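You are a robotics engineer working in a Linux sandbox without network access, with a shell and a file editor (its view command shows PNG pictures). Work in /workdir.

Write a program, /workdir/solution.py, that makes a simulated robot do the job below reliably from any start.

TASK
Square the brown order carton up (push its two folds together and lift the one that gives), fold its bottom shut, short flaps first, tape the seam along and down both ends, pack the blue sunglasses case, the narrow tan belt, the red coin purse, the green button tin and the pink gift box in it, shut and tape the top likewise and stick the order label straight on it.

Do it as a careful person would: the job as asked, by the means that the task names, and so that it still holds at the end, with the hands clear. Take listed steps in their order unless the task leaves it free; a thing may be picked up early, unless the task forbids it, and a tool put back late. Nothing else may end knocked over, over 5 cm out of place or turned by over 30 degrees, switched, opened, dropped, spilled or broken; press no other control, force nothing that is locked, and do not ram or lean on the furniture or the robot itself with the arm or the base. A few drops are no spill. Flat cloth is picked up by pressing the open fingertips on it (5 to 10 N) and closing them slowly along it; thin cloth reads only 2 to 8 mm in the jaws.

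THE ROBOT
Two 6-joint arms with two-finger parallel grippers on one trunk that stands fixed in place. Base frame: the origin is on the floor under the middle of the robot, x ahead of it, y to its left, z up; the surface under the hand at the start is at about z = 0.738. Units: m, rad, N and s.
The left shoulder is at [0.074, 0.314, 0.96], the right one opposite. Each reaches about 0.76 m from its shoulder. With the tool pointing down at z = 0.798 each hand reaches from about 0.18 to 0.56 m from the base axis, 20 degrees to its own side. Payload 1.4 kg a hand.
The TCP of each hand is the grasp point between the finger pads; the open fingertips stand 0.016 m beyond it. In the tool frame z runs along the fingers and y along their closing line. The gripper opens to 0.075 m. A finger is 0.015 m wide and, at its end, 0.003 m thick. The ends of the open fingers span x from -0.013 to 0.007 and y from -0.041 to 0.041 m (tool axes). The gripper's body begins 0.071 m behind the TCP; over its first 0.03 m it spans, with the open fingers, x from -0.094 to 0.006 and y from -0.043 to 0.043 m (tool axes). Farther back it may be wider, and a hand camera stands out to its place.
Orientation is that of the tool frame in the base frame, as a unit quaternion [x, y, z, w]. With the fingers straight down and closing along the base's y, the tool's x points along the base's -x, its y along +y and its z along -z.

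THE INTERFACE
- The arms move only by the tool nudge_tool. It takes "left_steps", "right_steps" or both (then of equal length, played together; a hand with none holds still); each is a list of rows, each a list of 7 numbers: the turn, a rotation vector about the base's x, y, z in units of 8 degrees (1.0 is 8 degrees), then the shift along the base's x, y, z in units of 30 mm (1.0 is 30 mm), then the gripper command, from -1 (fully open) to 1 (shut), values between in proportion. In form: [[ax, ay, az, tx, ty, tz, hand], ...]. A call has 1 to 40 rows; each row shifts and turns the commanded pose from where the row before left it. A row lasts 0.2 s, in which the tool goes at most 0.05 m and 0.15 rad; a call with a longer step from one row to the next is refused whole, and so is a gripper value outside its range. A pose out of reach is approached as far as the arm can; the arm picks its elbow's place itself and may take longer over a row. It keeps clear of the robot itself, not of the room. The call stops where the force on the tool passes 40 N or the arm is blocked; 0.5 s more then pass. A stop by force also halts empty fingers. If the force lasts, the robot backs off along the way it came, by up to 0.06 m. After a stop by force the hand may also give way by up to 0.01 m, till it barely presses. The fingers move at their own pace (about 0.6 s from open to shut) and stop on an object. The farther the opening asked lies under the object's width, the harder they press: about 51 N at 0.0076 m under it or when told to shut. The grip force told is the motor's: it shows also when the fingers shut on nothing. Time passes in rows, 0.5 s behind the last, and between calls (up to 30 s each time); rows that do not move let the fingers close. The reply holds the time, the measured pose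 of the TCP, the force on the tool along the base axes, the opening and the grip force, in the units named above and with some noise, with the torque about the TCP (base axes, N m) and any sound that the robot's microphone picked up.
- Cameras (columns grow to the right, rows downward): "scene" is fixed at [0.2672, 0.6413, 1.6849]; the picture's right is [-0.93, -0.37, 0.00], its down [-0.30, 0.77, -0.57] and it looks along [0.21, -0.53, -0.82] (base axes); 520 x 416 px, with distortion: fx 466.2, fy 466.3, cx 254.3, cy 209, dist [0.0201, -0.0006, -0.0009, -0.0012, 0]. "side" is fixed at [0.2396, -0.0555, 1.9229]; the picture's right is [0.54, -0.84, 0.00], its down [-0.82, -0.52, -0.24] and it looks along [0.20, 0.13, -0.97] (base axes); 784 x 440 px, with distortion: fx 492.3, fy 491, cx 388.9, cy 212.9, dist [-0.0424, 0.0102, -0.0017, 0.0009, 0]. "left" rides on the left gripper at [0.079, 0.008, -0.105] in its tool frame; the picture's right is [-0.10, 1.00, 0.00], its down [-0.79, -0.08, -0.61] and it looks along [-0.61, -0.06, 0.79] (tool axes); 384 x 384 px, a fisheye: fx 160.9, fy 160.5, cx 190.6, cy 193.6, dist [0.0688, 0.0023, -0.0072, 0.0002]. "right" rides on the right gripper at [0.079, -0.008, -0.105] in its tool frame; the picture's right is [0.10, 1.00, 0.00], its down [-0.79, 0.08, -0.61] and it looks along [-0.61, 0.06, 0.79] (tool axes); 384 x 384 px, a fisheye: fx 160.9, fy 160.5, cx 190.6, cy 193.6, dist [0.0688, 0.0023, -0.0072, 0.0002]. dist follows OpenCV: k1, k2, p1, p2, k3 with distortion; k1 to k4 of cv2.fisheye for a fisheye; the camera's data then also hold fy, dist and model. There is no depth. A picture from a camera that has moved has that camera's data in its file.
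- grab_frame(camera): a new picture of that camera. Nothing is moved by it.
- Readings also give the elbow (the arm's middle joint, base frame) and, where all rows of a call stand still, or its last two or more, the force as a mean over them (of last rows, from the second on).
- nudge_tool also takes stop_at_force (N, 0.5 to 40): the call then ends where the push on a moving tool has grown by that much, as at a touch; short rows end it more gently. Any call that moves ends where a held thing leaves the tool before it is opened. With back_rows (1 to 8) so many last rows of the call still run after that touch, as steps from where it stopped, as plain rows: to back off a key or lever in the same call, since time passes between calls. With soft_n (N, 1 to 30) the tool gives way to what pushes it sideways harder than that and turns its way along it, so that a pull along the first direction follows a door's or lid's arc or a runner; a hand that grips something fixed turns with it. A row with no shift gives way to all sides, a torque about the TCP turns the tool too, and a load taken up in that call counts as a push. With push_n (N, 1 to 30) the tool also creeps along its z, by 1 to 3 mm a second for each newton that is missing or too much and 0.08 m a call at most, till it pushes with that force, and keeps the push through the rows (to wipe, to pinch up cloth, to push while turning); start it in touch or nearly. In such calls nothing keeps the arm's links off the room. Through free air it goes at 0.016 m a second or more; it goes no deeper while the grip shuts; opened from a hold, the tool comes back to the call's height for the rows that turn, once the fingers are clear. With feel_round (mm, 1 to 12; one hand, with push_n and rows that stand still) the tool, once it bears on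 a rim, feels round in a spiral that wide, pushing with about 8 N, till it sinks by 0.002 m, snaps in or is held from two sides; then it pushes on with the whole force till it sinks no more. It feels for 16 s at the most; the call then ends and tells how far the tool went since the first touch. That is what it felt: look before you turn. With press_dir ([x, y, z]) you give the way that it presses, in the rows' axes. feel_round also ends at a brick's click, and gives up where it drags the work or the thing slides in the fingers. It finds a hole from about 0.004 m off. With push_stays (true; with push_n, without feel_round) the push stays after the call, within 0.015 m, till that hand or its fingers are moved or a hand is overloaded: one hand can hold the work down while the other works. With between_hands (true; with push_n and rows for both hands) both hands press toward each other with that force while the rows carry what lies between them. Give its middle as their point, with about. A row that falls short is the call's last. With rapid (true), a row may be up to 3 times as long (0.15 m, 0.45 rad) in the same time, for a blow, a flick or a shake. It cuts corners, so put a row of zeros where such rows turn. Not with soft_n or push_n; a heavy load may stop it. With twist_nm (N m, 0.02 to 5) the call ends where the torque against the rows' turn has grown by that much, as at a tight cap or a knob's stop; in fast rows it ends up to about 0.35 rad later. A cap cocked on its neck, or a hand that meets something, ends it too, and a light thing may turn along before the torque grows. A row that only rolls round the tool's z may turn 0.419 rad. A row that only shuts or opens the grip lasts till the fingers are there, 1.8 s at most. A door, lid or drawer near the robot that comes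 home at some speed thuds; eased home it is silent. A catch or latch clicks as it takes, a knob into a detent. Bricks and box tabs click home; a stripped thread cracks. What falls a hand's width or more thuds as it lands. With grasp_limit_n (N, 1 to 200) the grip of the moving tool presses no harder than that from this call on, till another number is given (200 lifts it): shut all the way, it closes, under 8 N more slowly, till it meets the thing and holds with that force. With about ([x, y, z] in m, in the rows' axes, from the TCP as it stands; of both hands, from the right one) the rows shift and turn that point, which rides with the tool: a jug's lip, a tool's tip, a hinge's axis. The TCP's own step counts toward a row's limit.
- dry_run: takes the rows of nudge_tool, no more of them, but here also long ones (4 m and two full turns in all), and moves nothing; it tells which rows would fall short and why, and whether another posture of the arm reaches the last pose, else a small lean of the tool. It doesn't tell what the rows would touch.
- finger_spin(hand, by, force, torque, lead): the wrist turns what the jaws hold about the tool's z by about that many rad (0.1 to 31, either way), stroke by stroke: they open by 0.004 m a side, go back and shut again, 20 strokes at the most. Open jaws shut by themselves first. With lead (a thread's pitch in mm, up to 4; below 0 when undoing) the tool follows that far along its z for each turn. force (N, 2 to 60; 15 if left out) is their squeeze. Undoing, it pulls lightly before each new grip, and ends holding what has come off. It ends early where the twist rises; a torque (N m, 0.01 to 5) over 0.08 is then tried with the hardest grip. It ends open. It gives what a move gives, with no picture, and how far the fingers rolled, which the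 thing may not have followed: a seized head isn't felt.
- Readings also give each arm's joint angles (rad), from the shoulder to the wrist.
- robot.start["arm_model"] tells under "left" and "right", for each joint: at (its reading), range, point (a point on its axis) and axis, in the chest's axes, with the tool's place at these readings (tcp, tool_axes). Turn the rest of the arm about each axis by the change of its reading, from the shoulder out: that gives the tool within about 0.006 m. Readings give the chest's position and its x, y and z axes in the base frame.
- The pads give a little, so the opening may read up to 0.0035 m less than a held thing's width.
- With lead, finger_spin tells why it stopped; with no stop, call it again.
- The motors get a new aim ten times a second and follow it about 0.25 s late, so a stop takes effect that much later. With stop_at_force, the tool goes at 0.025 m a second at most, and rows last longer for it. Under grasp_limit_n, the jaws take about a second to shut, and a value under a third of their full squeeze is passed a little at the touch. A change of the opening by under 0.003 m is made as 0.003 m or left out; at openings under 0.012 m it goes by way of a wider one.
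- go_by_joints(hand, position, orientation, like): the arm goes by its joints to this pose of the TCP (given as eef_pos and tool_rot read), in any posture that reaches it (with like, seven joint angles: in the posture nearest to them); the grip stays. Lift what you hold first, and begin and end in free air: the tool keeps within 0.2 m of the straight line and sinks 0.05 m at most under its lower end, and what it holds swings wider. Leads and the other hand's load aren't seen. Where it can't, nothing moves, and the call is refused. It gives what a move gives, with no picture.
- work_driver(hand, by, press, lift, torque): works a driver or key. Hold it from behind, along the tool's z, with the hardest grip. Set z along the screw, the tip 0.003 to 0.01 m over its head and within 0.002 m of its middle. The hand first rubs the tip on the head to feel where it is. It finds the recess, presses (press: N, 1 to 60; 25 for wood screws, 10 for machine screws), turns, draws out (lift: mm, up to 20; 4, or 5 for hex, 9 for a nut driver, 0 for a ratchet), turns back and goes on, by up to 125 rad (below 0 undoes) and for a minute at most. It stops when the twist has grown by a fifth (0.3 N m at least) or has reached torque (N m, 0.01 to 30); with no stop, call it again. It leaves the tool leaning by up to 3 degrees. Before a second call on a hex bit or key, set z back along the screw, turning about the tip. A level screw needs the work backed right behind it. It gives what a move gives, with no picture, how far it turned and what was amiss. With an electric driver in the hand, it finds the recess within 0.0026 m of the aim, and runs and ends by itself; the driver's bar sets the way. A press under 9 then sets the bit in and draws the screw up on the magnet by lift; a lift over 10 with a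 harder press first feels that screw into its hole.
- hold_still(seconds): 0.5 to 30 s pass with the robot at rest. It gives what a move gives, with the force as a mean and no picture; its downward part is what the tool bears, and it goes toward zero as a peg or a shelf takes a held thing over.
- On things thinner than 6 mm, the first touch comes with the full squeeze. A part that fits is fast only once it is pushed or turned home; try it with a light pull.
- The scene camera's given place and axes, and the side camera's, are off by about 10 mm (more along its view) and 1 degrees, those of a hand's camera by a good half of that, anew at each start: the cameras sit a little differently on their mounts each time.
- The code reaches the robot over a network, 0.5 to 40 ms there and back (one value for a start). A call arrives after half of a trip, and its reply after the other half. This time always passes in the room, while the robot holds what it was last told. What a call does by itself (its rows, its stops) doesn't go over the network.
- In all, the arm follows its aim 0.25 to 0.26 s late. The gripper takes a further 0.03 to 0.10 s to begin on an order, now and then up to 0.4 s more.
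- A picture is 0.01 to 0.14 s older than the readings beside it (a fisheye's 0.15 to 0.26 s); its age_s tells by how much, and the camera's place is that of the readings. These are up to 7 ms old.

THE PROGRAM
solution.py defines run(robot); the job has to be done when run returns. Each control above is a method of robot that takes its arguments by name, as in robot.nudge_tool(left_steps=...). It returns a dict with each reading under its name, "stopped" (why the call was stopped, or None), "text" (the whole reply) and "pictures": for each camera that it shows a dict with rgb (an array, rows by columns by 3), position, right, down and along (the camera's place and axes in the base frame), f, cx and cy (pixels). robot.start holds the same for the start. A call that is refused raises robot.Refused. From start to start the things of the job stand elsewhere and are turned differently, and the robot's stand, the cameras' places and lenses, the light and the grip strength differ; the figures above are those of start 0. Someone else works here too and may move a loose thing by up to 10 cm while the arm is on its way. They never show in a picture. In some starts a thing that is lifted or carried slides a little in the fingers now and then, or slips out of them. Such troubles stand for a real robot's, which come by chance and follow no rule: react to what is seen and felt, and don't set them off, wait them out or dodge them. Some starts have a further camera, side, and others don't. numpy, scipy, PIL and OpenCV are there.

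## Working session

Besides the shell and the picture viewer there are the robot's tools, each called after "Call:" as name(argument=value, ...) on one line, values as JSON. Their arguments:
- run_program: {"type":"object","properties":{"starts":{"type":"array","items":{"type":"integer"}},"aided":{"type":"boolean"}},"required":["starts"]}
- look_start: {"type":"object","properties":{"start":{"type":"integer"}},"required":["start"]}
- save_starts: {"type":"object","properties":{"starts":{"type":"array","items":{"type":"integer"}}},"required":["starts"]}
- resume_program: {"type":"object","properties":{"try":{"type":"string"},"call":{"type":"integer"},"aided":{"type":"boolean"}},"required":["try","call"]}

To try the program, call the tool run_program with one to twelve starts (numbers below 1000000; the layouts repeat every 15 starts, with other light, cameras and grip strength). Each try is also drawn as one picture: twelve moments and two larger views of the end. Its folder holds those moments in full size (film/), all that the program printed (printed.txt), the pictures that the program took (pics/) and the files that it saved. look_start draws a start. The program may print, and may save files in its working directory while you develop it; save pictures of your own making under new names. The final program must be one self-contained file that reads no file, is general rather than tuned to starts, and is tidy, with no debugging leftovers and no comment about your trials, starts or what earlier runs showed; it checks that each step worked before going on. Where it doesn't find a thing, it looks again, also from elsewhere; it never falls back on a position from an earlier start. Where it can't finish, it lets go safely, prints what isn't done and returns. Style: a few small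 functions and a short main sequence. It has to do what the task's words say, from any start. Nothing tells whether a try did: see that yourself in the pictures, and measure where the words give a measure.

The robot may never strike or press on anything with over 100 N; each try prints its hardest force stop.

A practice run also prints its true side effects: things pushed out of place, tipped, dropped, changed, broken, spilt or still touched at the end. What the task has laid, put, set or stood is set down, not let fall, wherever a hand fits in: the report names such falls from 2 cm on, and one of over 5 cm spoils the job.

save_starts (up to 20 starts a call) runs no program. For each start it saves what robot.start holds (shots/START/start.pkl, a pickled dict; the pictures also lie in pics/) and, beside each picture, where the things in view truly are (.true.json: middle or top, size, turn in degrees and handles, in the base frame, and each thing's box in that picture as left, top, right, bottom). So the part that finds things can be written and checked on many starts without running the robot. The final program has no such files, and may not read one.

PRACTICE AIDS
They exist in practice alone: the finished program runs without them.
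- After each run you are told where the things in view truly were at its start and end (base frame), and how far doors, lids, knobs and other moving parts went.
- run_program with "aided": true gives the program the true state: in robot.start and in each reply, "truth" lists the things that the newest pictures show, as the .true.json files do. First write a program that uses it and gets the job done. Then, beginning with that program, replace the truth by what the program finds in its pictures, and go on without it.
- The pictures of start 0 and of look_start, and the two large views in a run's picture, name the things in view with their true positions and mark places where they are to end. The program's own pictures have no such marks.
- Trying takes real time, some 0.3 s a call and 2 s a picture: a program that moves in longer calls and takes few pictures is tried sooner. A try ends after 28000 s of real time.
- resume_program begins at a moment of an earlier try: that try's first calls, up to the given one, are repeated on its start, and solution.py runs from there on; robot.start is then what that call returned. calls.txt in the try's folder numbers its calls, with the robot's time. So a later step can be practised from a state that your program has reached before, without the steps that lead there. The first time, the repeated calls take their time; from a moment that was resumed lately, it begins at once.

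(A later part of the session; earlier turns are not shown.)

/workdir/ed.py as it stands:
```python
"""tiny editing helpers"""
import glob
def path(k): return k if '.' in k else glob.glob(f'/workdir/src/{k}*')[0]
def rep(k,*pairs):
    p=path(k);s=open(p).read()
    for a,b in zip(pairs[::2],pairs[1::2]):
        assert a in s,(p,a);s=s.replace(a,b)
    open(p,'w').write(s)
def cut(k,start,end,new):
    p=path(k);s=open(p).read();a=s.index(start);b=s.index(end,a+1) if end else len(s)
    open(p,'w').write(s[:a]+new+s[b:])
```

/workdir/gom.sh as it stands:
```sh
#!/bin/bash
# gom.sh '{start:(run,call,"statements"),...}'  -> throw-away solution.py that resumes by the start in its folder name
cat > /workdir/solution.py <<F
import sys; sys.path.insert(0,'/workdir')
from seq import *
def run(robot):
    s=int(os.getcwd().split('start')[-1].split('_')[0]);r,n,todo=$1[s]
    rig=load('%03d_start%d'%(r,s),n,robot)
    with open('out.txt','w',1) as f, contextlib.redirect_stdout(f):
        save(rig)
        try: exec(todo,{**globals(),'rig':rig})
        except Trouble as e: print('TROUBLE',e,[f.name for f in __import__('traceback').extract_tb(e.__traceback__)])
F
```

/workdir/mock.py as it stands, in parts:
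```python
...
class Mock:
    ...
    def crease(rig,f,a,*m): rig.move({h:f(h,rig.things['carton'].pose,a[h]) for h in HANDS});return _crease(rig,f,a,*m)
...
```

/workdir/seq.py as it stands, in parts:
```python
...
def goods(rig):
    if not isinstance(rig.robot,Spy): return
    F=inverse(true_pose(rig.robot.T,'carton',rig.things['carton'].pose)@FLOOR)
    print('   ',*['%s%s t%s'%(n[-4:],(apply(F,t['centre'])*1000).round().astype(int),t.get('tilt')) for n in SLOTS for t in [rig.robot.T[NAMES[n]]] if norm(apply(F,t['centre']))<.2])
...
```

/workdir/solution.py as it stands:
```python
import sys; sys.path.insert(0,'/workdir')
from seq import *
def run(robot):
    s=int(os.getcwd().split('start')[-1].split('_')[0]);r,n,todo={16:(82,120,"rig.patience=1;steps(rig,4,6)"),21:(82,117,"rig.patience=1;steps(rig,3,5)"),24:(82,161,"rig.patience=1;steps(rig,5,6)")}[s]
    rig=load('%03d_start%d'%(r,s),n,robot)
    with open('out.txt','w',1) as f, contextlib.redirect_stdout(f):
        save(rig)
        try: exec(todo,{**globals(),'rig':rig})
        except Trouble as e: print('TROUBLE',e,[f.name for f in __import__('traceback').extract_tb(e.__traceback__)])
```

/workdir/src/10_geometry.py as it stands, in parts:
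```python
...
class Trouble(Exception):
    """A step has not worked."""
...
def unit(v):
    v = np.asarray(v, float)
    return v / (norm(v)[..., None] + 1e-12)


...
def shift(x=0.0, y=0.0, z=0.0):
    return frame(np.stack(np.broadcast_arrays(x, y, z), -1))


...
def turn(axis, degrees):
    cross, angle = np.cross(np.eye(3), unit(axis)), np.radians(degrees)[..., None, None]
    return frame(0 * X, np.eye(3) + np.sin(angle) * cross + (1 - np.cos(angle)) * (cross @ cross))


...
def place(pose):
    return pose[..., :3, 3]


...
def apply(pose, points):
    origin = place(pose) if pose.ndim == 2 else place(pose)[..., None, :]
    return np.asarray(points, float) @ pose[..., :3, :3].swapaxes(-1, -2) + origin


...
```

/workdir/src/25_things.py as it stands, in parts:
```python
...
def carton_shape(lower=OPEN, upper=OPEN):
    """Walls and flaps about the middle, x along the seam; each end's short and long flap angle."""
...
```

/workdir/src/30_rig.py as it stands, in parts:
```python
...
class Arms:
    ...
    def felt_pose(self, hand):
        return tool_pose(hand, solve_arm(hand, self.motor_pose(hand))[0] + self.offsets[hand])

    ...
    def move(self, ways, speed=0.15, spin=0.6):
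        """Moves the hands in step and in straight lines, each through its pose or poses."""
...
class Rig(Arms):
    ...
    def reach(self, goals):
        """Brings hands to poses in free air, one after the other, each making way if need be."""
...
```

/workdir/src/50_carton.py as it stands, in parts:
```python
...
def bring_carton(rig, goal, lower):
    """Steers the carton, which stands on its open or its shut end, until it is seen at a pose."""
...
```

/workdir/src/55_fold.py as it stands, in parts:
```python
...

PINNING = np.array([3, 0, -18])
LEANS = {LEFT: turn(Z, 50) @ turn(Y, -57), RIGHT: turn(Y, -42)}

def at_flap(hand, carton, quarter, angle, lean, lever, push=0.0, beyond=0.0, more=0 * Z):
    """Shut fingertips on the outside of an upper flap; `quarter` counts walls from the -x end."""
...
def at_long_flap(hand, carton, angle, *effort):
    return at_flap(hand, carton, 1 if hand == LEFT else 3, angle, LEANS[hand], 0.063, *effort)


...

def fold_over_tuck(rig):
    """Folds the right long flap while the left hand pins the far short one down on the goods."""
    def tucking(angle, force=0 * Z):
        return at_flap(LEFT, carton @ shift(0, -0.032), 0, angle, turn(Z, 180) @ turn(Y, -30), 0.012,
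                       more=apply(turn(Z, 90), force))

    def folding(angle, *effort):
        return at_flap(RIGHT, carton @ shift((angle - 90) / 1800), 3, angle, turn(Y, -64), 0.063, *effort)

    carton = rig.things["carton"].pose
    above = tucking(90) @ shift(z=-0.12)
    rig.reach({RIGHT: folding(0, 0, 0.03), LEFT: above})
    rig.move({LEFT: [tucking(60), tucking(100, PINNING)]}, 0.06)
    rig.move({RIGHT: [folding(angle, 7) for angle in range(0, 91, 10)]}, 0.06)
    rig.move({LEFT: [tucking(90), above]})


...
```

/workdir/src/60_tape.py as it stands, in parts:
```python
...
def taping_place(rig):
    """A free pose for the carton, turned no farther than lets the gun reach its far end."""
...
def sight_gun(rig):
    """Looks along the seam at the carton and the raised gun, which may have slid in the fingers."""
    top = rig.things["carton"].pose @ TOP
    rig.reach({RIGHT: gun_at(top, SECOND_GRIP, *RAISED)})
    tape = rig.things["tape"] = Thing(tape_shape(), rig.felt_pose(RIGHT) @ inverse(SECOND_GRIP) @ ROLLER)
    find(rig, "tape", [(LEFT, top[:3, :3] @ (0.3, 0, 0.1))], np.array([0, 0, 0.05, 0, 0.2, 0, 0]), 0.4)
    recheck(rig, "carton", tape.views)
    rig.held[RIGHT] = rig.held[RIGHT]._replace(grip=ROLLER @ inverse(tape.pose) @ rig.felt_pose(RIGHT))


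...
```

View /workdir/tmp/a.png

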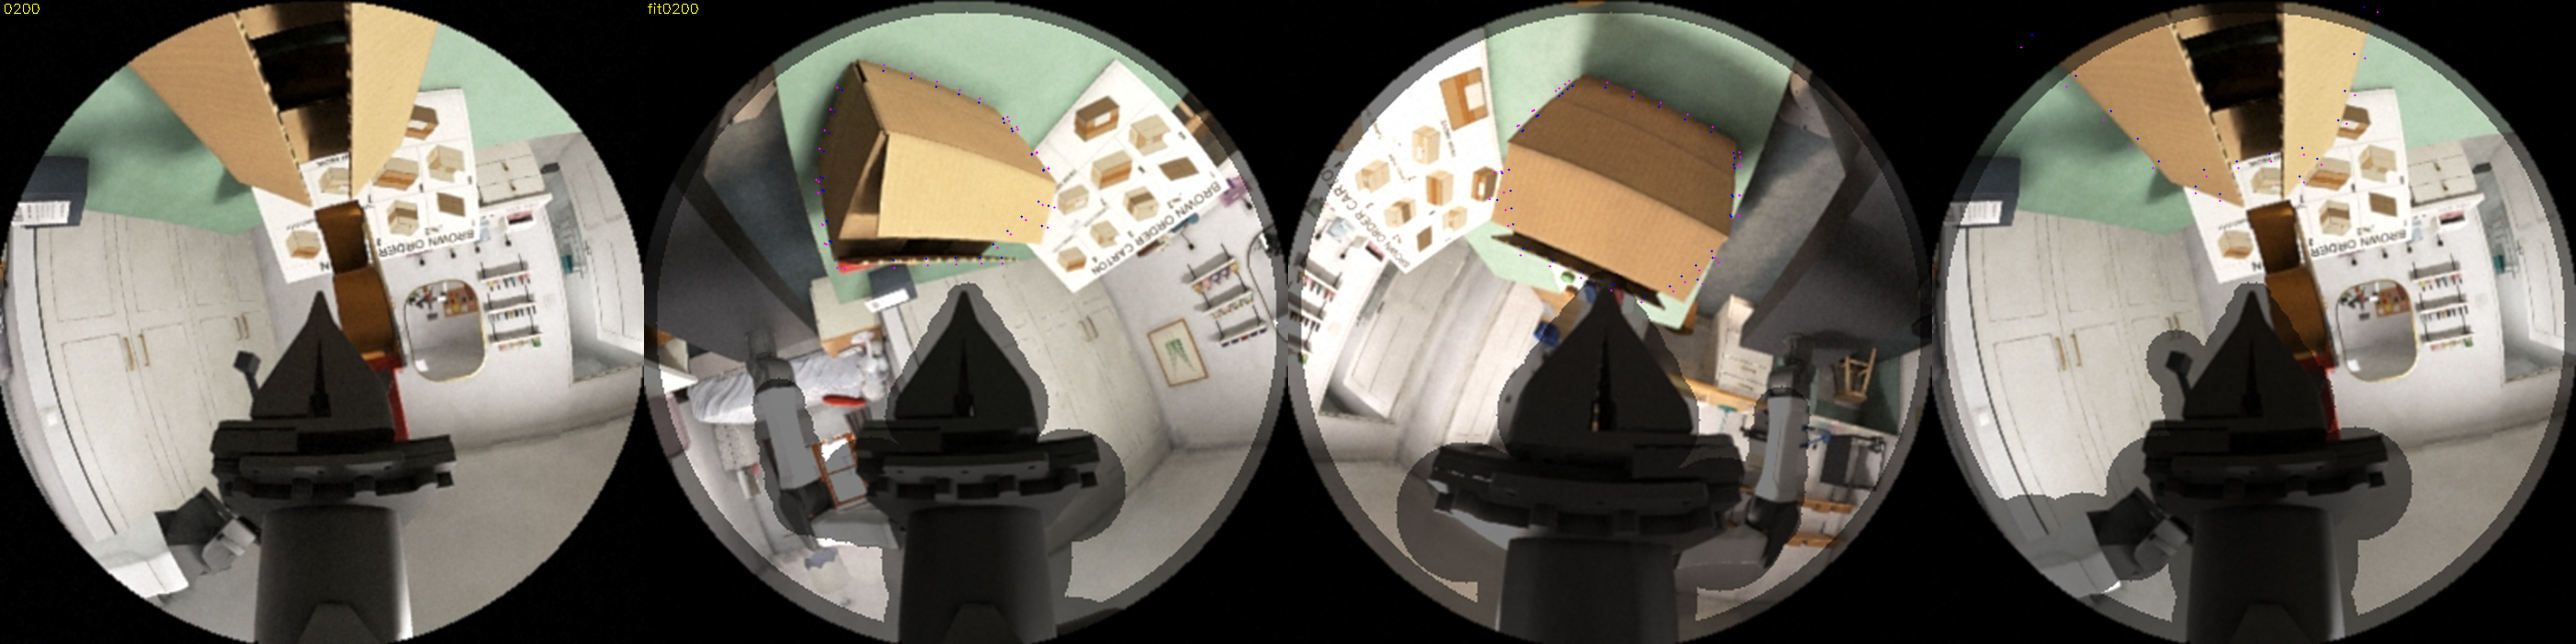

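```bash
cd /workdir && ./py - <<'E'
from ed import *
rep('60','(0.3, 0, 0.1)','(0.42, 0, 0.1)')
rep('55','PINNING = np.array([3, 0, -18])\n','')
cut('55','def fold_over_tuck',None,'''def pinning(thrust):
    """A push that holds the carton down; friction on the table takes the rest of the thrust."""
    return np.array([thrust / 2, 0, -19])


def push_flap(rig, hand, folding, backing):
    """Folds a long flap with as much force as it takes, while the other hand meets its thrust."""
    angle, push = 0, 6.0
    while angle <= 90:
        if push > 18:
            raise Trouble("a long flap does not give")
        rig.move({hand: folding(angle, push), OTHER[hand]: backing(push * np.cos(np.radians(angle)))}, 0.05)
        inward = unit(place(folding(angle) - folding(angle, 0, 0.01)))
        lag = place((folding(angle) - rig.felt_pose(hand)) @ FINGERTIP) @ inward
        print("  lag", angle, round(push, 1), round(1000 * lag), end=""); st(rig, "")
        push = max(4, push + 250 * lag)
        angle += 10 * (lag < 0.005 + 0.0001 * angle)


def fold_over_tuck(rig):
    """Folds the right long flap while the left hand pins the far short one down on the goods."""
    def tucking(angle, force=0 * Z):
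        return at_flap(LEFT, carton @ shift(0, -0.032), 0, angle, turn(Z, 180) @ turn(Y, -30), 0.012,
                       more=apply(turn(Z, 90), force))

    def folding(angle, *effort):
        return at_flap(RIGHT, carton @ shift((angle - 90) / 1800), 3, angle, turn(Y, -64), 0.063, *effort)

    carton = rig.things["carton"].pose
    above = tucking(90) @ shift(z=-0.12)
    rig.reach({RIGHT: folding(0, 0, 0.03), LEFT: above})
    rig.move({LEFT: [tucking(60), tucking(100, pinning(0))]}, 0.06)
    push_flap(rig, RIGHT, folding, lambda thrust: tucking(100, pinning(thrust)))
    rig.move({LEFT: [tucking(90), above]})


def fold_against_brace(rig):
    """Folds the right long flap while the left hand backs the other one, too low to bend it."""
    def bracing(*effort):
        return at_flap(LEFT, carton, 1, 0, LEANS[LEFT], 0.03, *effort)

    carton = rig.things["carton"].pose
    folding = functools.partial(at_long_flap, RIGHT, carton)
    rig.reach({LEFT: bracing(0, 0.03), RIGHT: folding(0, 0, 0.03)})
    rig.move({LEFT: bracing(), RIGHT: folding(0)}, 0.05)
    push_flap(rig, RIGHT, folding, bracing)


def fold_long_flaps(rig, lower):
    """Creases the long flaps, one hand always holding the light carton while the other folds."""
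    def holding(force):
        return at_long_flap(RIGHT, carton, 90, 2, 0, force)

    bring_carton(rig, taping_place(rig), lower)
    carton, rig.opening = rig.things["carton"].pose, dict.fromkeys(HANDS, 0)
    (fold_against_brace if lower == OPEN else fold_over_tuck)(rig)
    rig.move({RIGHT: [holding(0), holding(pinning(0))]}, 0.06)
    folding = functools.partial(at_long_flap, LEFT, carton)
    rig.go(LEFT, folding(0, 0, 0.03))
    push_flap(rig, LEFT, folding, lambda thrust: holding(pinning(thrust)))
    crease(rig, at_long_flap, dict.fromkeys(HANDS, 90), 50, carton_shape(lower, AJAR))


''')
E
./gom.sh '{16:(82,120,"rig.patience=1;steps(rig,4,5)"),21:(82,117,"rig.patience=1;steps(rig,3,5)"),26:(82,475,"rig.patience=1;steps(rig,14,16)")}'
```

```text
(no output)
```

Call:
resume_program(try="082_start16", call=120, aided=true)

```text
start 16: the program ran to its end; ended at 323 s after 57 calls; force stops 0; side effects: none; picture: runs/087_start16/film.png
truly, at the start (base frame, m): blue sunglasses case middle [0.58, 0.314, 0.77], turned 55.0 degrees; brown order carton inside top [0.42, 0.014, 0.838], turned -122.0 degrees; narrow tan belt middle [0.485, 0.326, 0.767], turned 52.0 degrees; red coin purse middle [0.672, 0.293, 0.765], turned 57.0 degrees; green button tin middle [0.547, 0.404, 0.765], turned 72.0 degrees; pink gift box middle [0.614, 0.218, 0.769], turned 46.0 degrees; order label middle [0.454, -0.646, 0.825], turned -74.0 degrees; brown order carton back bottom flap middle [0.288, -0.104, 0.761], turned to 0.0 degrees (shut 90.0, open 0.0); brown order carton right bottom flap middle [0.273, -0.136, 0.754], turned to -0.0 degrees (shut 90.0, open 0.0); brown order carton back wall middle [0.368, -0.154, 0.761], turned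 to 178.0 degrees (shut 90.0, open 0.0); brown order carton front bottom flap middle [0.378, 0.04, 0.751], turned to 0.0 degrees (shut 90.0, open 0.0); brown order carton left bottom flap middle [0.4, 0.068, 0.758], turned to 0.0 degrees (shut 90.0, open 0.0); brown order carton back top flap middle [0.447, -0.203, 0.761], turned to 0.0 degrees (shut 90.0, open 0.0); brown order carton left wall middle [0.476, 0.02, 0.758], turned to 2.0 degrees (shut 90.0, open 0.0); brown order carton front top flap middle [0.537, -0.059, 0.751], turned to 0.0 degrees (shut 90.0, open 0.0); brown order carton left top flap middle [0.552, -0.027, 0.758], turned to 0.0 degrees (shut 90.0, open 0.0)
truly, at the end (base frame, m): brown order carton middle [0.435, -0.004, 0.886], turned -23.0 degrees; blue sunglasses case middle [0.58, 0.314, 0.77], turned 55.0 degrees; brown order carton inside top [0.469, 0.076, 0.93], turned -23.0 degrees; narrow tan belt middle [0.485, 0.326, 0.767], turned 52.0 degrees; red coin purse middle [0.672, 0.293, 0.765], turned 57.0 degrees; green button tin middle [0.547, 0.404, 0.765], turned 72.0 degrees; pink gift box middle [0.614, 0.218, 0.769], turned 46.0 degrees; order label middle [0.454, -0.646, 0.825], turned -74.0 degrees; brown order carton front bottom flap middle [0.438, 0.002, 0.979], turned to 8.4 degrees (shut 90.0, open 0.0); brown order carton back bottom flap middle [0.496, 0.126, 0.967], turned to 45.1 degrees (shut 90.0, open 0.0); brown order carton left bottom flap middle [0.398, 0.104, 0.93], turned to 93.8 degrees (shut 90.0, open 0.0); brown order carton right bottom flap middle [0.545, 0.046, 0.931], turned to 92.2 degrees (shut 90.0, open 0.0); brown order carton back wall middle [0.508, 0.154, 0.886], turned to 92.3 degrees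 (shut 90.0, open 0.0); brown order carton left wall middle [0.359, 0.122, 0.886], turned to 87.7 degrees (shut 90.0, open 0.0); brown order carton right wall middle [0.584, 0.028, 0.886], turned to 87.7 degrees (shut 90.0, open 0.0); brown order carton front top flap middle [0.435, -0.004, 0.792], turned to 0.0 degrees (shut 90.0, open 0.0)
truly, parts that move: brown order carton back bottom flap turns from 90 (shut) to 0 (open) degrees: 0 at the start, 0 to 77.3 on the way, 45.1 at the end; brown order carton right bottom flap turns from 90 (shut) to 0 (open) degrees: -0 at the start, -0 to 92.5 on the way, 92.2 at the end; brown order carton back wall turns from 90 (shut) to 0 (open) degrees: 178 at the start, 88 to 178 on the way, 92.3 at the end; brown order carton front bottom flap turns from 90 (shut) to 0 (open) degrees: 0 at the start, 0 to 21.8 on the way, 8.4 at the end; brown order carton left bottom flap turns from 90 (shut) to 0 (open) degrees: 0 at the start, 0 to 94.2 on the way, 93.8 at the end; brown order carton back top flap turns from 90 (shut) to 0 (open) degrees: 0 at the start, 0 to 2.9 on the way, 2.9 at the end; brown order carton left wall turns from 90 (shut) to 0 (open) degrees: 2 at the start, 2 to 92.1 on the way, 87.7 at the end; brown order carton front top flap turns from 90 (shut) to 0 (open) degrees: 0 at the start, -4.8 to 6.6 on the way, 0 at the end
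```

```bash
cd /workdir && cat runs/087*/out.txt | grep -v heard | cut -c1-170
```

```text
CK 120 t=216
STEP 4 folding the long bottom flaps
  see 126 carton 0.78  [0.406 0.011] 92 skew -1 moved 2 err [ 1  0 -1] [-0.  -0.   2.4]
  see 137 carton 0.68  [0.436 0.013] 152 skew -3 moved 8 err [-1  1 -1] [0.  0.  1.7]
  see 148 carton 0.70  [0.44  0.022] 157 skew 2 moved 2 err [-1  2 -1] [0.  0.  1.4]
  lag 0 6.0 -10152  L[2 1 0] R[ 0 -1 -1] | fbf=4 lbf=94 lw=87 rbf=92 [0.403, -0.058, 0.886] -22.0 90 
  lag 10 4 -4153  L[-1  2 -1] R[-3 -3 -1] | bbf=2 fbf=6 lbf=94 lw=87 rbf=92 [0.406, -0.056, 0.887] -21.0 90 
  lag 20 4 1154  L[0 4 1] R[-3 -5  0] | bbf=4 fbf=9 lbf=94 lw=87 rbf=92 [0.407, -0.054, 0.89] -22.0 91 
  lag 30 4.4 4155  L[3 5 2] R[-4 -6  0] | bbf=5 fbf=11 lbf=94 lw=87 rbf=92 [0.41, -0.049, 0.888] -22.0 91 
  lag 40 5.4 4156  L[2 6 0] R[-4 -8  0] | bbf=8 btf=2 fbf=12 lbf=94 lw=87 rbf=92 [0.41, -0.042, 0.886] -23.0 90 
  lag 50 6.5 2157  L[2 7 1] R[-5 -9  1] | bbf=9 btf=2 fbf=11 lbf=94 lw=87 rbf=92 [0.411, -0.039, 0.886] -24.0 90 
  lag 60 7.0 -3158  L[3 6 0] R[-4 -8  3] | bbf=9 fbf=7 lbf=94 lw=87 rbf=92 [0.412, -0.035, 0.886] -25.0 90 
  lag 70 6.3 -8159  L[2 6 1] R[-3 -8  4] | bbf=9 fbf=9 lbf=94 lw=87 rbf=92 [0.414, -0.033, 0.886] -25.0 90 
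  lag 80 4.4 -11160  L[4 6 2] R[-5 -8  5] | bbf=9 fbf=9 ftf=-2 lbf=94 lw=87 rbf=92 [0.416, -0.028, 0.886] -26.0 90 
  lag 90 4 -13161  L[2 6 2] R[-4 -8  8] | bbf=10 fbf=11 ftf=-3 lbf=94 lw=87 rbf=92 [0.419, -0.024, 0.886] -26.0 90 
  lag 0 6.0 2164  L[5 6 1] R[-1 -6  9] | bbf=20 fbf=20 ftf=4 lbf=93 lw=87 rbf=92 [0.421, -0.024, 0.886] -24.0 89 
  lag 10 6.6 4165  L[3 8 2] R[-3 -7  9] | bbf=29 fbf=21 ftf=4 lbf=93 lw=87 rbf=92 [0.42, -0.025, 0.886] -24.0 88 
  lag 20 7.5 2166  L[4 7 1] R[-4 -8  8] | bbf=41 fbf=21 ftf=4 lbf=93 lw=87 rbf=92 [0.42, -0.025, 0.886] -24.0 88 
  lag 30 8.1 -2167  L[2 6 1] R[-2 -4  7] | bbf=52 fbf=20 ftf=6 lbf=93 lw=87 rbf=92 [0.42, -0.025, 0.885] -24.0 90 
  lag 40 7.5 -4168  L[0 4 2] R[ 0 -3  9] | bbf=59 fbf=20 ftf=6 lbf=93 lw=87 rbf=92 [0.42, -0.025, 0.885] -24.0 90 
  lag 50 6.5 -4169  L[1 4 4] R[-2 -4  7] | bbf=65 fbf=20 ftf=6 lbf=93 lw=87 rbf=92 [0.42, -0.025, 0.885] -24.0 90 
  lag 60 5.6 -4170  L[0 1 3] R[-3 -3  6] | bbf=71 fbf=19 ftf=4 lbf=93 lw=87 rbf=92 [0.422, -0.022, 0.886] -24.0 90 
  lag 70 4.7 -3171  L[0 0 4] R[-1  0  1] | bbf=64 fbf=13 lbf=93 lw=87 rbf=92 [0.425, -0.014, 0.886] -24.0 90 
  lag 80 4 -2172  L[0 0 5] R[ 1 -1  1] | bbf=69 fbf=12 lbf=93 lw=87 rbf=92 [0.425, -0.014, 0.886] -24.0 90 
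  lag 90 4 -3173  L[-1  1  5] R[ 1 -1  0] | bbf=77 fbf=11 lbf=93 lw=87 rbf=92 [0.425, -0.013, 0.886] -24.0 90 
  short [4, 59]
TROUBLE 176 a flap has not gone down ['fold_long_flaps', 'crease']
176   state L[-1  0 -2] R[ 1  0 -2] | bbf=45 fbf=8 lbf=93 lw=87 rbf=92 [0.435, -0.004, 0.886] -23.0 90 
GAVE UP 
```

```bash
cd /workdir && ./py - <<'E'
from ed import *
cut('55','def push_flap','def fold_over_tuck','''def push_flap(rig, hand, folding, backing):
    """Folds a long flap bit by bit; each soft arm pushes the harder, the more it is felt to give."""
    def lag(arm, pose):
        return place((pose - rig.felt_pose(arm)) @ FINGERTIP)

    def inward(angle):
        return unit(place(folding(angle) - folding(angle, 0, 0.01)))

    other, stance = OTHER[hand], rig.felt_pose(OTHER[hand])
    rig.move({hand: folding(0)}, 0.05)
    angle, push, thrust = 10, 7.0, 7.0
    while angle <= 90:
        if max(push, thrust) > 20:
            raise Trouble("a long flap does not give")
        rig.move({hand: folding(angle, push), other: backing(thrust * np.cos(np.radians(angle)))}, 0.05)
        lags = lag(hand, folding(angle)) @ inward(angle), -lag(other, stance) @ inward(0)
        print("  lag", angle, np.round([push, thrust], 1), np.round(1000 * A(lags)), end=" "); st(rig, "")
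        push, thrust = np.maximum(5, (push, thrust) + 300 * np.array(lags))
        angle += 10 * (sum(lags) < 0.006 + 0.0002 * angle)


''')
rep('55','''    rig.move({LEFT: bracing(), RIGHT: folding(0)}, 0.05)
''','''    rig.move({LEFT: bracing()}, 0.05)
''','at_flap(LEFT, carton, 1, 0, LEANS','at_flap(LEFT, carton, 1, 8, LEANS')
E
```

```text
(no output)
```

Call:
resume_program(try="082_start16", call=120, aided=true)

```text
start 16: the program ran to its end; ended at 324 s after 58 calls; force stops 0; side effects: none; picture: runs/088_start16/film.png
truly, at the start (base frame, m): blue sunglasses case middle [0.58, 0.314, 0.77], turned 55.0 degrees; brown order carton inside top [0.42, 0.014, 0.838], turned -122.0 degrees; narrow tan belt middle [0.485, 0.326, 0.767], turned 52.0 degrees; red coin purse middle [0.672, 0.293, 0.765], turned 57.0 degrees; green button tin middle [0.547, 0.404, 0.765], turned 72.0 degrees; pink gift box middle [0.614, 0.218, 0.769], turned 46.0 degrees; order label middle [0.454, -0.646, 0.825], turned -74.0 degrees; brown order carton back bottom flap middle [0.288, -0.104, 0.761], turned to 0.0 degrees (shut 90.0, open 0.0); brown order carton right bottom flap middle [0.273, -0.136, 0.754], turned to -0.0 degrees (shut 90.0, open 0.0); brown order carton back wall middle [0.368, -0.154, 0.761], turned to 178.0 degrees (shut 90.0, open 0.0); brown order carton front bottom flap middle [0.378, 0.04, 0.751], turned to 0.0 degrees (shut 90.0, open 0.0); brown order carton left bottom flap middle [0.4, 0.068, 0.758], turned to 0.0 degrees (shut 90.0, open 0.0); brown order carton back top flap middle [0.447, -0.203, 0.761], turned to 0.0 degrees (shut 90.0, open 0.0); brown order carton left wall middle [0.476, 0.02, 0.758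], turned to 2.0 degrees (shut 90.0, open 0.0); brown order carton front top flap middle [0.537, -0.059, 0.751], turned to 0.0 degrees (shut 90.0, open 0.0); brown order carton left top flap middle [0.552, -0.027, 0.758], turned to 0.0 degrees (shut 90.0, open 0.0)
truly, at the end (base frame, m): brown order carton middle [0.433, -0.005, 0.886], turned -21.0 degrees; blue sunglasses case middle [0.58, 0.314, 0.77], turned 55.0 degrees; brown order carton inside top [0.464, 0.076, 0.93], turned -21.0 degrees; narrow tan belt middle [0.485, 0.326, 0.767], turned 52.0 degrees; red coin purse middle [0.672, 0.293, 0.765], turned 57.0 degrees; green button tin middle [0.547, 0.404, 0.765], turned 72.0 degrees; pink gift box middle [0.614, 0.218, 0.769], turned 46.0 degrees; order label middle [0.454, -0.646, 0.825], turned -74.0 degrees; brown order carton front bottom flap middle [0.436, 0.001, 0.979], turned to 8.4 degrees (shut 90.0, open 0.0); brown order carton back bottom flap middle [0.49, 0.125, 0.965], turned to 48.2 degrees (shut 90.0, open 0.0); brown order carton left bottom flap middle [0.393, 0.101, 0.93], turned to 93.8 degrees (shut 90.0, open 0.0); brown order carton right bottom flap middle [0.541, 0.049, 0.931], turned to 92.1 degrees (shut 90.0, open 0.0); brown order carton back wall middle [0.501, 0.155, 0.886], turned to 92.3 degrees (shut 90.0, open 0.0); brown order carton left wall middle [0.353, 0.118, 0.886], turned to 87.7 degrees (shut 90.0, open 0.0); brown order carton right wall middle [0.581, 0.032, 0.886], turned to 87.7 degrees (shut 90.0, open 0.0); brown order carton front top flap middle [0.433, -0.006, 0.792], turned to -1.1 degrees (shut 90.0, open 0.0)
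truly, parts that move: brown order carton back bottom flap turns from 90 (shut) to 0 (open) degrees: 0 at the start, 0 to 82.3 on the way, 48.2 at the end; brown order carton right bottom flap turns from 90 (shut) to 0 (open) degrees: -0 at the start, -0 to 92.5 on the way, 92.1 at the end; brown order carton back wall turns from 90 (shut) to 0 (open) degrees: 178 at the start, 88.3 to 178 on the way, 92.3 at the end; brown order carton front bottom flap turns from 90 (shut) to 0 (open) degrees: 0 at the start, 0 to 21.5 on the way, 8.4 at the end; brown order carton left bottom flap turns from 90 (shut) to 0 (open) degrees: 0 at the start, 0 to 94.2 on the way, 93.8 at the end; brown order carton back top flap turns from 90 (shut) to 0 (open) degrees: 0 at the start, 0 to 2.4 on the way, 2.3 at the end; brown order carton left wall turns from 90 (shut) to 0 (open) degrees: 2 at the start, 2 to 91.8 on the way, 87.7 at the end; brown order carton front top flap turns from 90 (shut) to 0 (open) degrees: 0 at the start, -6.8 to 5.4 on the way, -1.1 at the end
```

```bash
cd /workdir && cat runs/088*/out.txt | grep -v heard | cut -c1-170
```

```text
CK 120 t=216
STEP 4 folding the long bottom flaps
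  see 126 carton 0.77  [0.406 0.011] 91 skew -2 moved 2 err [ 0  0 -1] [-0.  -0.   1.4]
  see 137 carton 0.67  [0.436 0.013] 152 skew -3 moved 9 err [-1  1 -1] [0.  0.  1.8]
  see 148 carton 0.70  [0.441 0.021] 158 skew 2 moved 1 err [ 0  1 -1] [0.  0.  1.6]
  lag 10 [7. 7.] [-6. -8.] 153  L[ 2  4 -1] R[-3 -5  0] | bbf=3 fbf=10 lbf=94 lw=87 rbf=92 [0.404, -0.058, 0.886] -21.0 90 
  lag 20 [5.3 5. ] [ 1. -5.] 154  L[3 5 0] R[-4 -5  0] | bbf=4 fbf=12 lbf=94 lw=87 rbf=92 [0.404, -0.057, 0.888] -21.0 91 
  lag 30 [5.6 5. ] [ 4. -2.] 155  L[2 5 1] R[-4 -7  1] | bbf=6 btf=2 fbf=14 lbf=94 lw=87 rbf=92 [0.409, -0.052, 0.886] -21.0 90 
  lag 40 [6.8 5. ] [4. 5.] 156  L[4 7 0] R[-5 -8  0] | bbf=8 btf=2 fbf=14 lbf=94 lw=87 rbf=92 [0.413, -0.045, 0.886] -22.0 90 
  lag 50 [7.9 6.5] [2. 8.] 157  L[5 8 1] R[-4 -9  2] | bbf=9 btf=2 fbf=13 lbf=94 lw=87 rbf=92 [0.413, -0.041, 0.886] -23.0 90 
  lag 60 [8.4 8.8] [-3.  8.] 158  L[4 7 1] R[ -4 -10   3] | bbf=10 btf=2 fbf=8 lbf=94 lw=87 rbf=92 [0.413, -0.04, 0.886] -23.0 90 
  lag 70 [ 7.5 11.4] [-8. 11.] 159  L[2 8 0] R[-3 -9  3] | bbf=10 fbf=10 lbf=94 lw=87 rbf=92 [0.414, -0.038, 0.886] -23.0 90 
  lag 80 [ 5.  14.6] [-11.  15.] 160  L[1 8 0] R[-5 -9  7] | bbf=11 fbf=11 ftf=-3 lbf=94 lw=87 rbf=92 [0.416, -0.033, 0.886] -24.0 90 
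  lag 90 [ 5. 19.] [-14.  22.] 161  L[2 8 1] R[ -7 -10  10] | bbf=10 fbf=12 ftf=-6 lbf=94 lw=87 rbf=92 [0.419, -0.027, 0.886] -24.0 90 
  lag 10 [7. 7.] [5. 4.] 165  L[3 6 1] R[-5 -6 10] | bbf=28 fbf=21 ftf=5 lbf=93 lw=87 rbf=92 [0.421, -0.026, 0.886] -23.0 89 
  lag 10 [8.5 8.2] [3. 4.] 166  L[4 6 1] R[-2 -7  8] | bbf=30 fbf=21 ftf=4 lbf=93 lw=88 rbf=92 [0.421, -0.026, 0.886] -23.0 89 
  lag 20 [9.2 9.5] [-3.  4.] 167  L[6 5 2] R[-1 -4  7] | bbf=45 fbf=21 ftf=3 lbf=93 lw=88 rbf=92 [0.421, -0.025, 0.886] -23.0 89 
  lag 30 [ 8.4 10.7] [-4.  3.] 168  L[5 4 2] R[-2 -6  7] | bbf=53 fbf=20 ftf=5 lbf=93 lw=89 rbf=92 [0.421, -0.026, 0.886] -23.0 90 
  lag 40 [ 7.  11.7] [-3.  3.] 169  L[3 5 2] R[-2 -5  5] | bbf=59 fbf=20 ftf=5 lbf=93 lw=89 rbf=92 [0.421, -0.025, 0.886] -23.0 90 
  lag 50 [ 6.2 12.7] [-3.  2.] 170  L[2 4 3] R[-2 -5  5] | bbf=66 fbf=20 ftf=4 lbf=93 lw=89 rbf=92 [0.421, -0.025, 0.886] -23.0 90 
  lag 60 [ 5.3 13.4] [-4. -1.] 171  L[0 0 3] R[ 1 -2  5] | bbf=62 fbf=16 lbf=93 lw=88 rbf=92 [0.425, -0.016, 0.886] -23.0 90 
  lag 70 [ 5.  13.1] [-4. -1.] 172  L[ 1 -1  4] R[-2 -2  5] | bbf=67 fbf=16 lbf=93 lw=88 rbf=92 [0.425, -0.016, 0.886] -23.0 90 
  lag 80 [ 5.  12.9] [-4.  1.] 173  L[0 0 4] R[2 0 5] | bbf=74 fbf=16 lbf=93 lw=88 rbf=92 [0.425, -0.016, 0.886] -23.0 90 
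  lag 90 [ 5.  13.1] [-5. 14.] 174  L[-1 -1  4] R[-3 -2 -1] | bbf=82 fbf=12 lbf=93 lw=88 rbf=92 [0.424, -0.014, 0.886] -23.0 90 
  short [7, 59]
TROUBLE 177 a flap has not gone down ['fold_long_flaps', 'crease']
177   state L[ 0  0 -1] R[ 0  0 -2] | bbf=48 fbf=8 lbf=93 lw=87 rbf=92 [0.433, -0.005, 0.886] -21.0 90 
GAVE UP 
```

```bash
cd /workdir && ls && wc -l src/*.py && cat src/55_fold.py
```

```text
__pycache__
dev.py
ed.py
exp.py
full.sh
go.sh
gom.sh
mock.py
mont.py
old
pics
py
runs
seq.py
shots
solution.py
src
start0
tmp
tr.sh
  223 src/10_geometry.py
  147 src/20_camera.py
  248 src/25_things.py
  211 src/30_rig.py
   81 src/40_find.py
   64 src/45_grasp.py
  248 src/50_carton.py
  127 src/55_fold.py
  195 src/60_tape.py
  127 src/70_pack.py
   74 src/80_label.py
   31 src/90_main.py
 1776 total
# ---------------------------------------------------------------- folding the flaps

LEANS = {LEFT: turn(Z, 50) @ turn(Y, -57), RIGHT: turn(Y, -42)}


def at_flap(hand, carton, quarter, angle, lean, lever, push=0.0, beyond=0.0, more=0 * Z):
    """Shut fingertips on the outside of an upper flap; `quarter` counts walls from the -x end."""
    long = quarter % 2
    hinge = carton @ turn(Z, 90 * quarter) @ shift(-((WIDTH if long else LENGTH) + CARD) / 2, 0,
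                                                    WALL / 2 - 0.005 * (not long))
    inward = turn(Y, angle)[:3, 0]
    return fingertips(hand, hinge, apply(turn(Y, angle), (-CARD / 2 - beyond, 0, lever)), lean,
                      push * inward + more, -inward)


def at_short_flap(hand, carton, angle, *effort):
    lean = turn(Y, -np.interp(angle, (90, 150), (42, 20)))
    return at_flap(hand, carton, 2 * (hand == LEFT), angle, lean, 0.06, *effort)


def at_long_flap(hand, carton, angle, *effort):
    return at_flap(hand, carton, 1 if hand == LEFT else 3, angle, LEANS[hand], 0.063, *effort)


def sweep(rig, pose_for, angles, *effort):
    """Takes each hand along with its flap from one angle to another."""
    carton = rig.things["carton"].pose
    rig.move({hand: [pose_for(hand, carton, angle, *effort) for angle in np.linspace(*ends, 10)]
              for hand, ends in angles.items()}, 0.06)


def crease(rig, pose_for, angles, sprung, shape):
    """Holds two folded flaps till they have set, lets them spring back, and checks the outcome."""
    carton = rig.things["carton"].pose
    rig.wait(12)
    short = max(norm(place(rig.felt_pose(hand) - pose_for(hand, carton, angles[hand])))
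                for hand in HANDS)
    print("  short", [round(1000*norm(place(rig.felt_pose(hand) - pose_for(hand, carton, angles[hand])))) for hand in HANDS])
    sweep(rig, pose_for, {hand: (angles[hand], sprung) for hand in HANDS})
    rig.move(both(pose_for, carton, sprung, 0, 0.03))
    if short > 0.02:
        raise Trouble("a flap has not gone down")
    rig.things["carton"].shape = shape
    if effort(find_carton(rig), carton) > 0.03:
        raise Trouble("the carton has slid away instead of folding")


def fold_short_flaps(rig, lower):
    """Creases the short flaps so far that they spring back to level, unless goods are in the way."""
    carton, angles = find_carton(rig), {LEFT: 155, RIGHT: 155 if lower == OPEN else 105}
    rig.opening = dict.fromkeys(HANDS, 0)
    rig.reach(both(at_short_flap, carton, 0, 0, 0.03))
    rig.move(both(at_short_flap, carton, 0), 0.06)
    sweep(rig, at_short_flap, {hand: (0, angles[hand]) for hand in HANDS}, 4)
    crease(rig, at_short_flap, angles, 40, carton_shape(lower, (90, 0)))


def pinning(thrust):
    """A push that holds the carton down; friction on the table takes the rest of the thrust."""
    return np.array([thrust / 2, 0, -19])


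def push_flap(rig, hand, folding, backing):
    """Folds a long flap bit by bit; each soft arm pushes the harder, the more it is felt to give."""
    def lag(arm, pose):
        return place((pose - rig.felt_pose(arm)) @ FINGERTIP)

    def inward(angle):
        return unit(place(folding(angle) - folding(angle, 0, 0.01)))

    other, stance = OTHER[hand], rig.felt_pose(OTHER[hand])
    rig.move({hand: folding(0)}, 0.05)
    angle, push, thrust = 10, 7.0, 7.0
    while angle <= 90:
        if max(push, thrust) > 20:
            raise Trouble("a long flap does not give")
        rig.move({hand: folding(angle, push), other: backing(thrust * np.cos(np.radians(angle)))}, 0.05)
        lags = lag(hand, folding(angle)) @ inward(angle), -lag(other, stance) @ inward(0)
        print("  lag", angle, np.round([push, thrust], 1), np.round(1000 * A(lags)), end=" "); st(rig, "")
        push, thrust = np.maximum(5, (push, thrust) + 300 * np.array(lags))
        angle += 10 * (sum(lags) < 0.006 + 0.0002 * angle)


def fold_over_tuck(rig):
    """Folds the right long flap while the left hand pins the far short one down on the goods."""
    def tucking(angle, force=0 * Z):
        return at_flap(LEFT, carton @ shift(0, -0.032), 0, angle, turn(Z, 180) @ turn(Y, -30), 0.012,
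                       more=apply(turn(Z, 90), force))

    def folding(angle, *effort):
        return at_flap(RIGHT, carton @ shift((angle - 90) / 1800), 3, angle, turn(Y, -64), 0.063, *effort)

    carton = rig.things["carton"].pose
    above = tucking(90) @ shift(z=-0.12)
    rig.reach({RIGHT: folding(0, 0, 0.03), LEFT: above})
    rig.move({LEFT: [tucking(60), tucking(100, pinning(0))]}, 0.06)
    push_flap(rig, RIGHT, folding, lambda thrust: tucking(100, pinning(thrust)))
    rig.move({LEFT: [tucking(90), above]})


def fold_against_brace(rig):
    """Folds the right long flap while the left hand backs the other one, too low to bend it."""
    def bracing(*effort):
        return at_flap(LEFT, carton, 1, 8, LEANS[LEFT], 0.03, *effort)

    carton = rig.things["carton"].pose
    folding = functools.partial(at_long_flap, RIGHT, carton)
    rig.reach({LEFT: bracing(0, 0.03), RIGHT: folding(0, 0, 0.03)})
    rig.move({LEFT: bracing()}, 0.05)
    push_flap(rig, RIGHT, folding, bracing)


def fold_long_flaps(rig, lower):
    """Creases the long flaps, one hand always holding the light carton while the other folds."""
    def holding(force):
        return at_long_flap(RIGHT, carton, 90, 2, 0, force)

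    bring_carton(rig, taping_place(rig), lower)
    carton, rig.opening = rig.things["carton"].pose, dict.fromkeys(HANDS, 0)
    (fold_against_brace if lower == OPEN else fold_over_tuck)(rig)
    rig.move({RIGHT: [holding(0), holding(pinning(0))]}, 0.06)
    folding = functools.partial(at_long_flap, LEFT, carton)
    rig.go(LEFT, folding(0, 0, 0.03))
    push_flap(rig, LEFT, folding, lambda thrust: holding(pinning(thrust)))
    crease(rig, at_long_flap, dict.fromkeys(HANDS, 90), 50, carton_shape(lower, AJAR))
```

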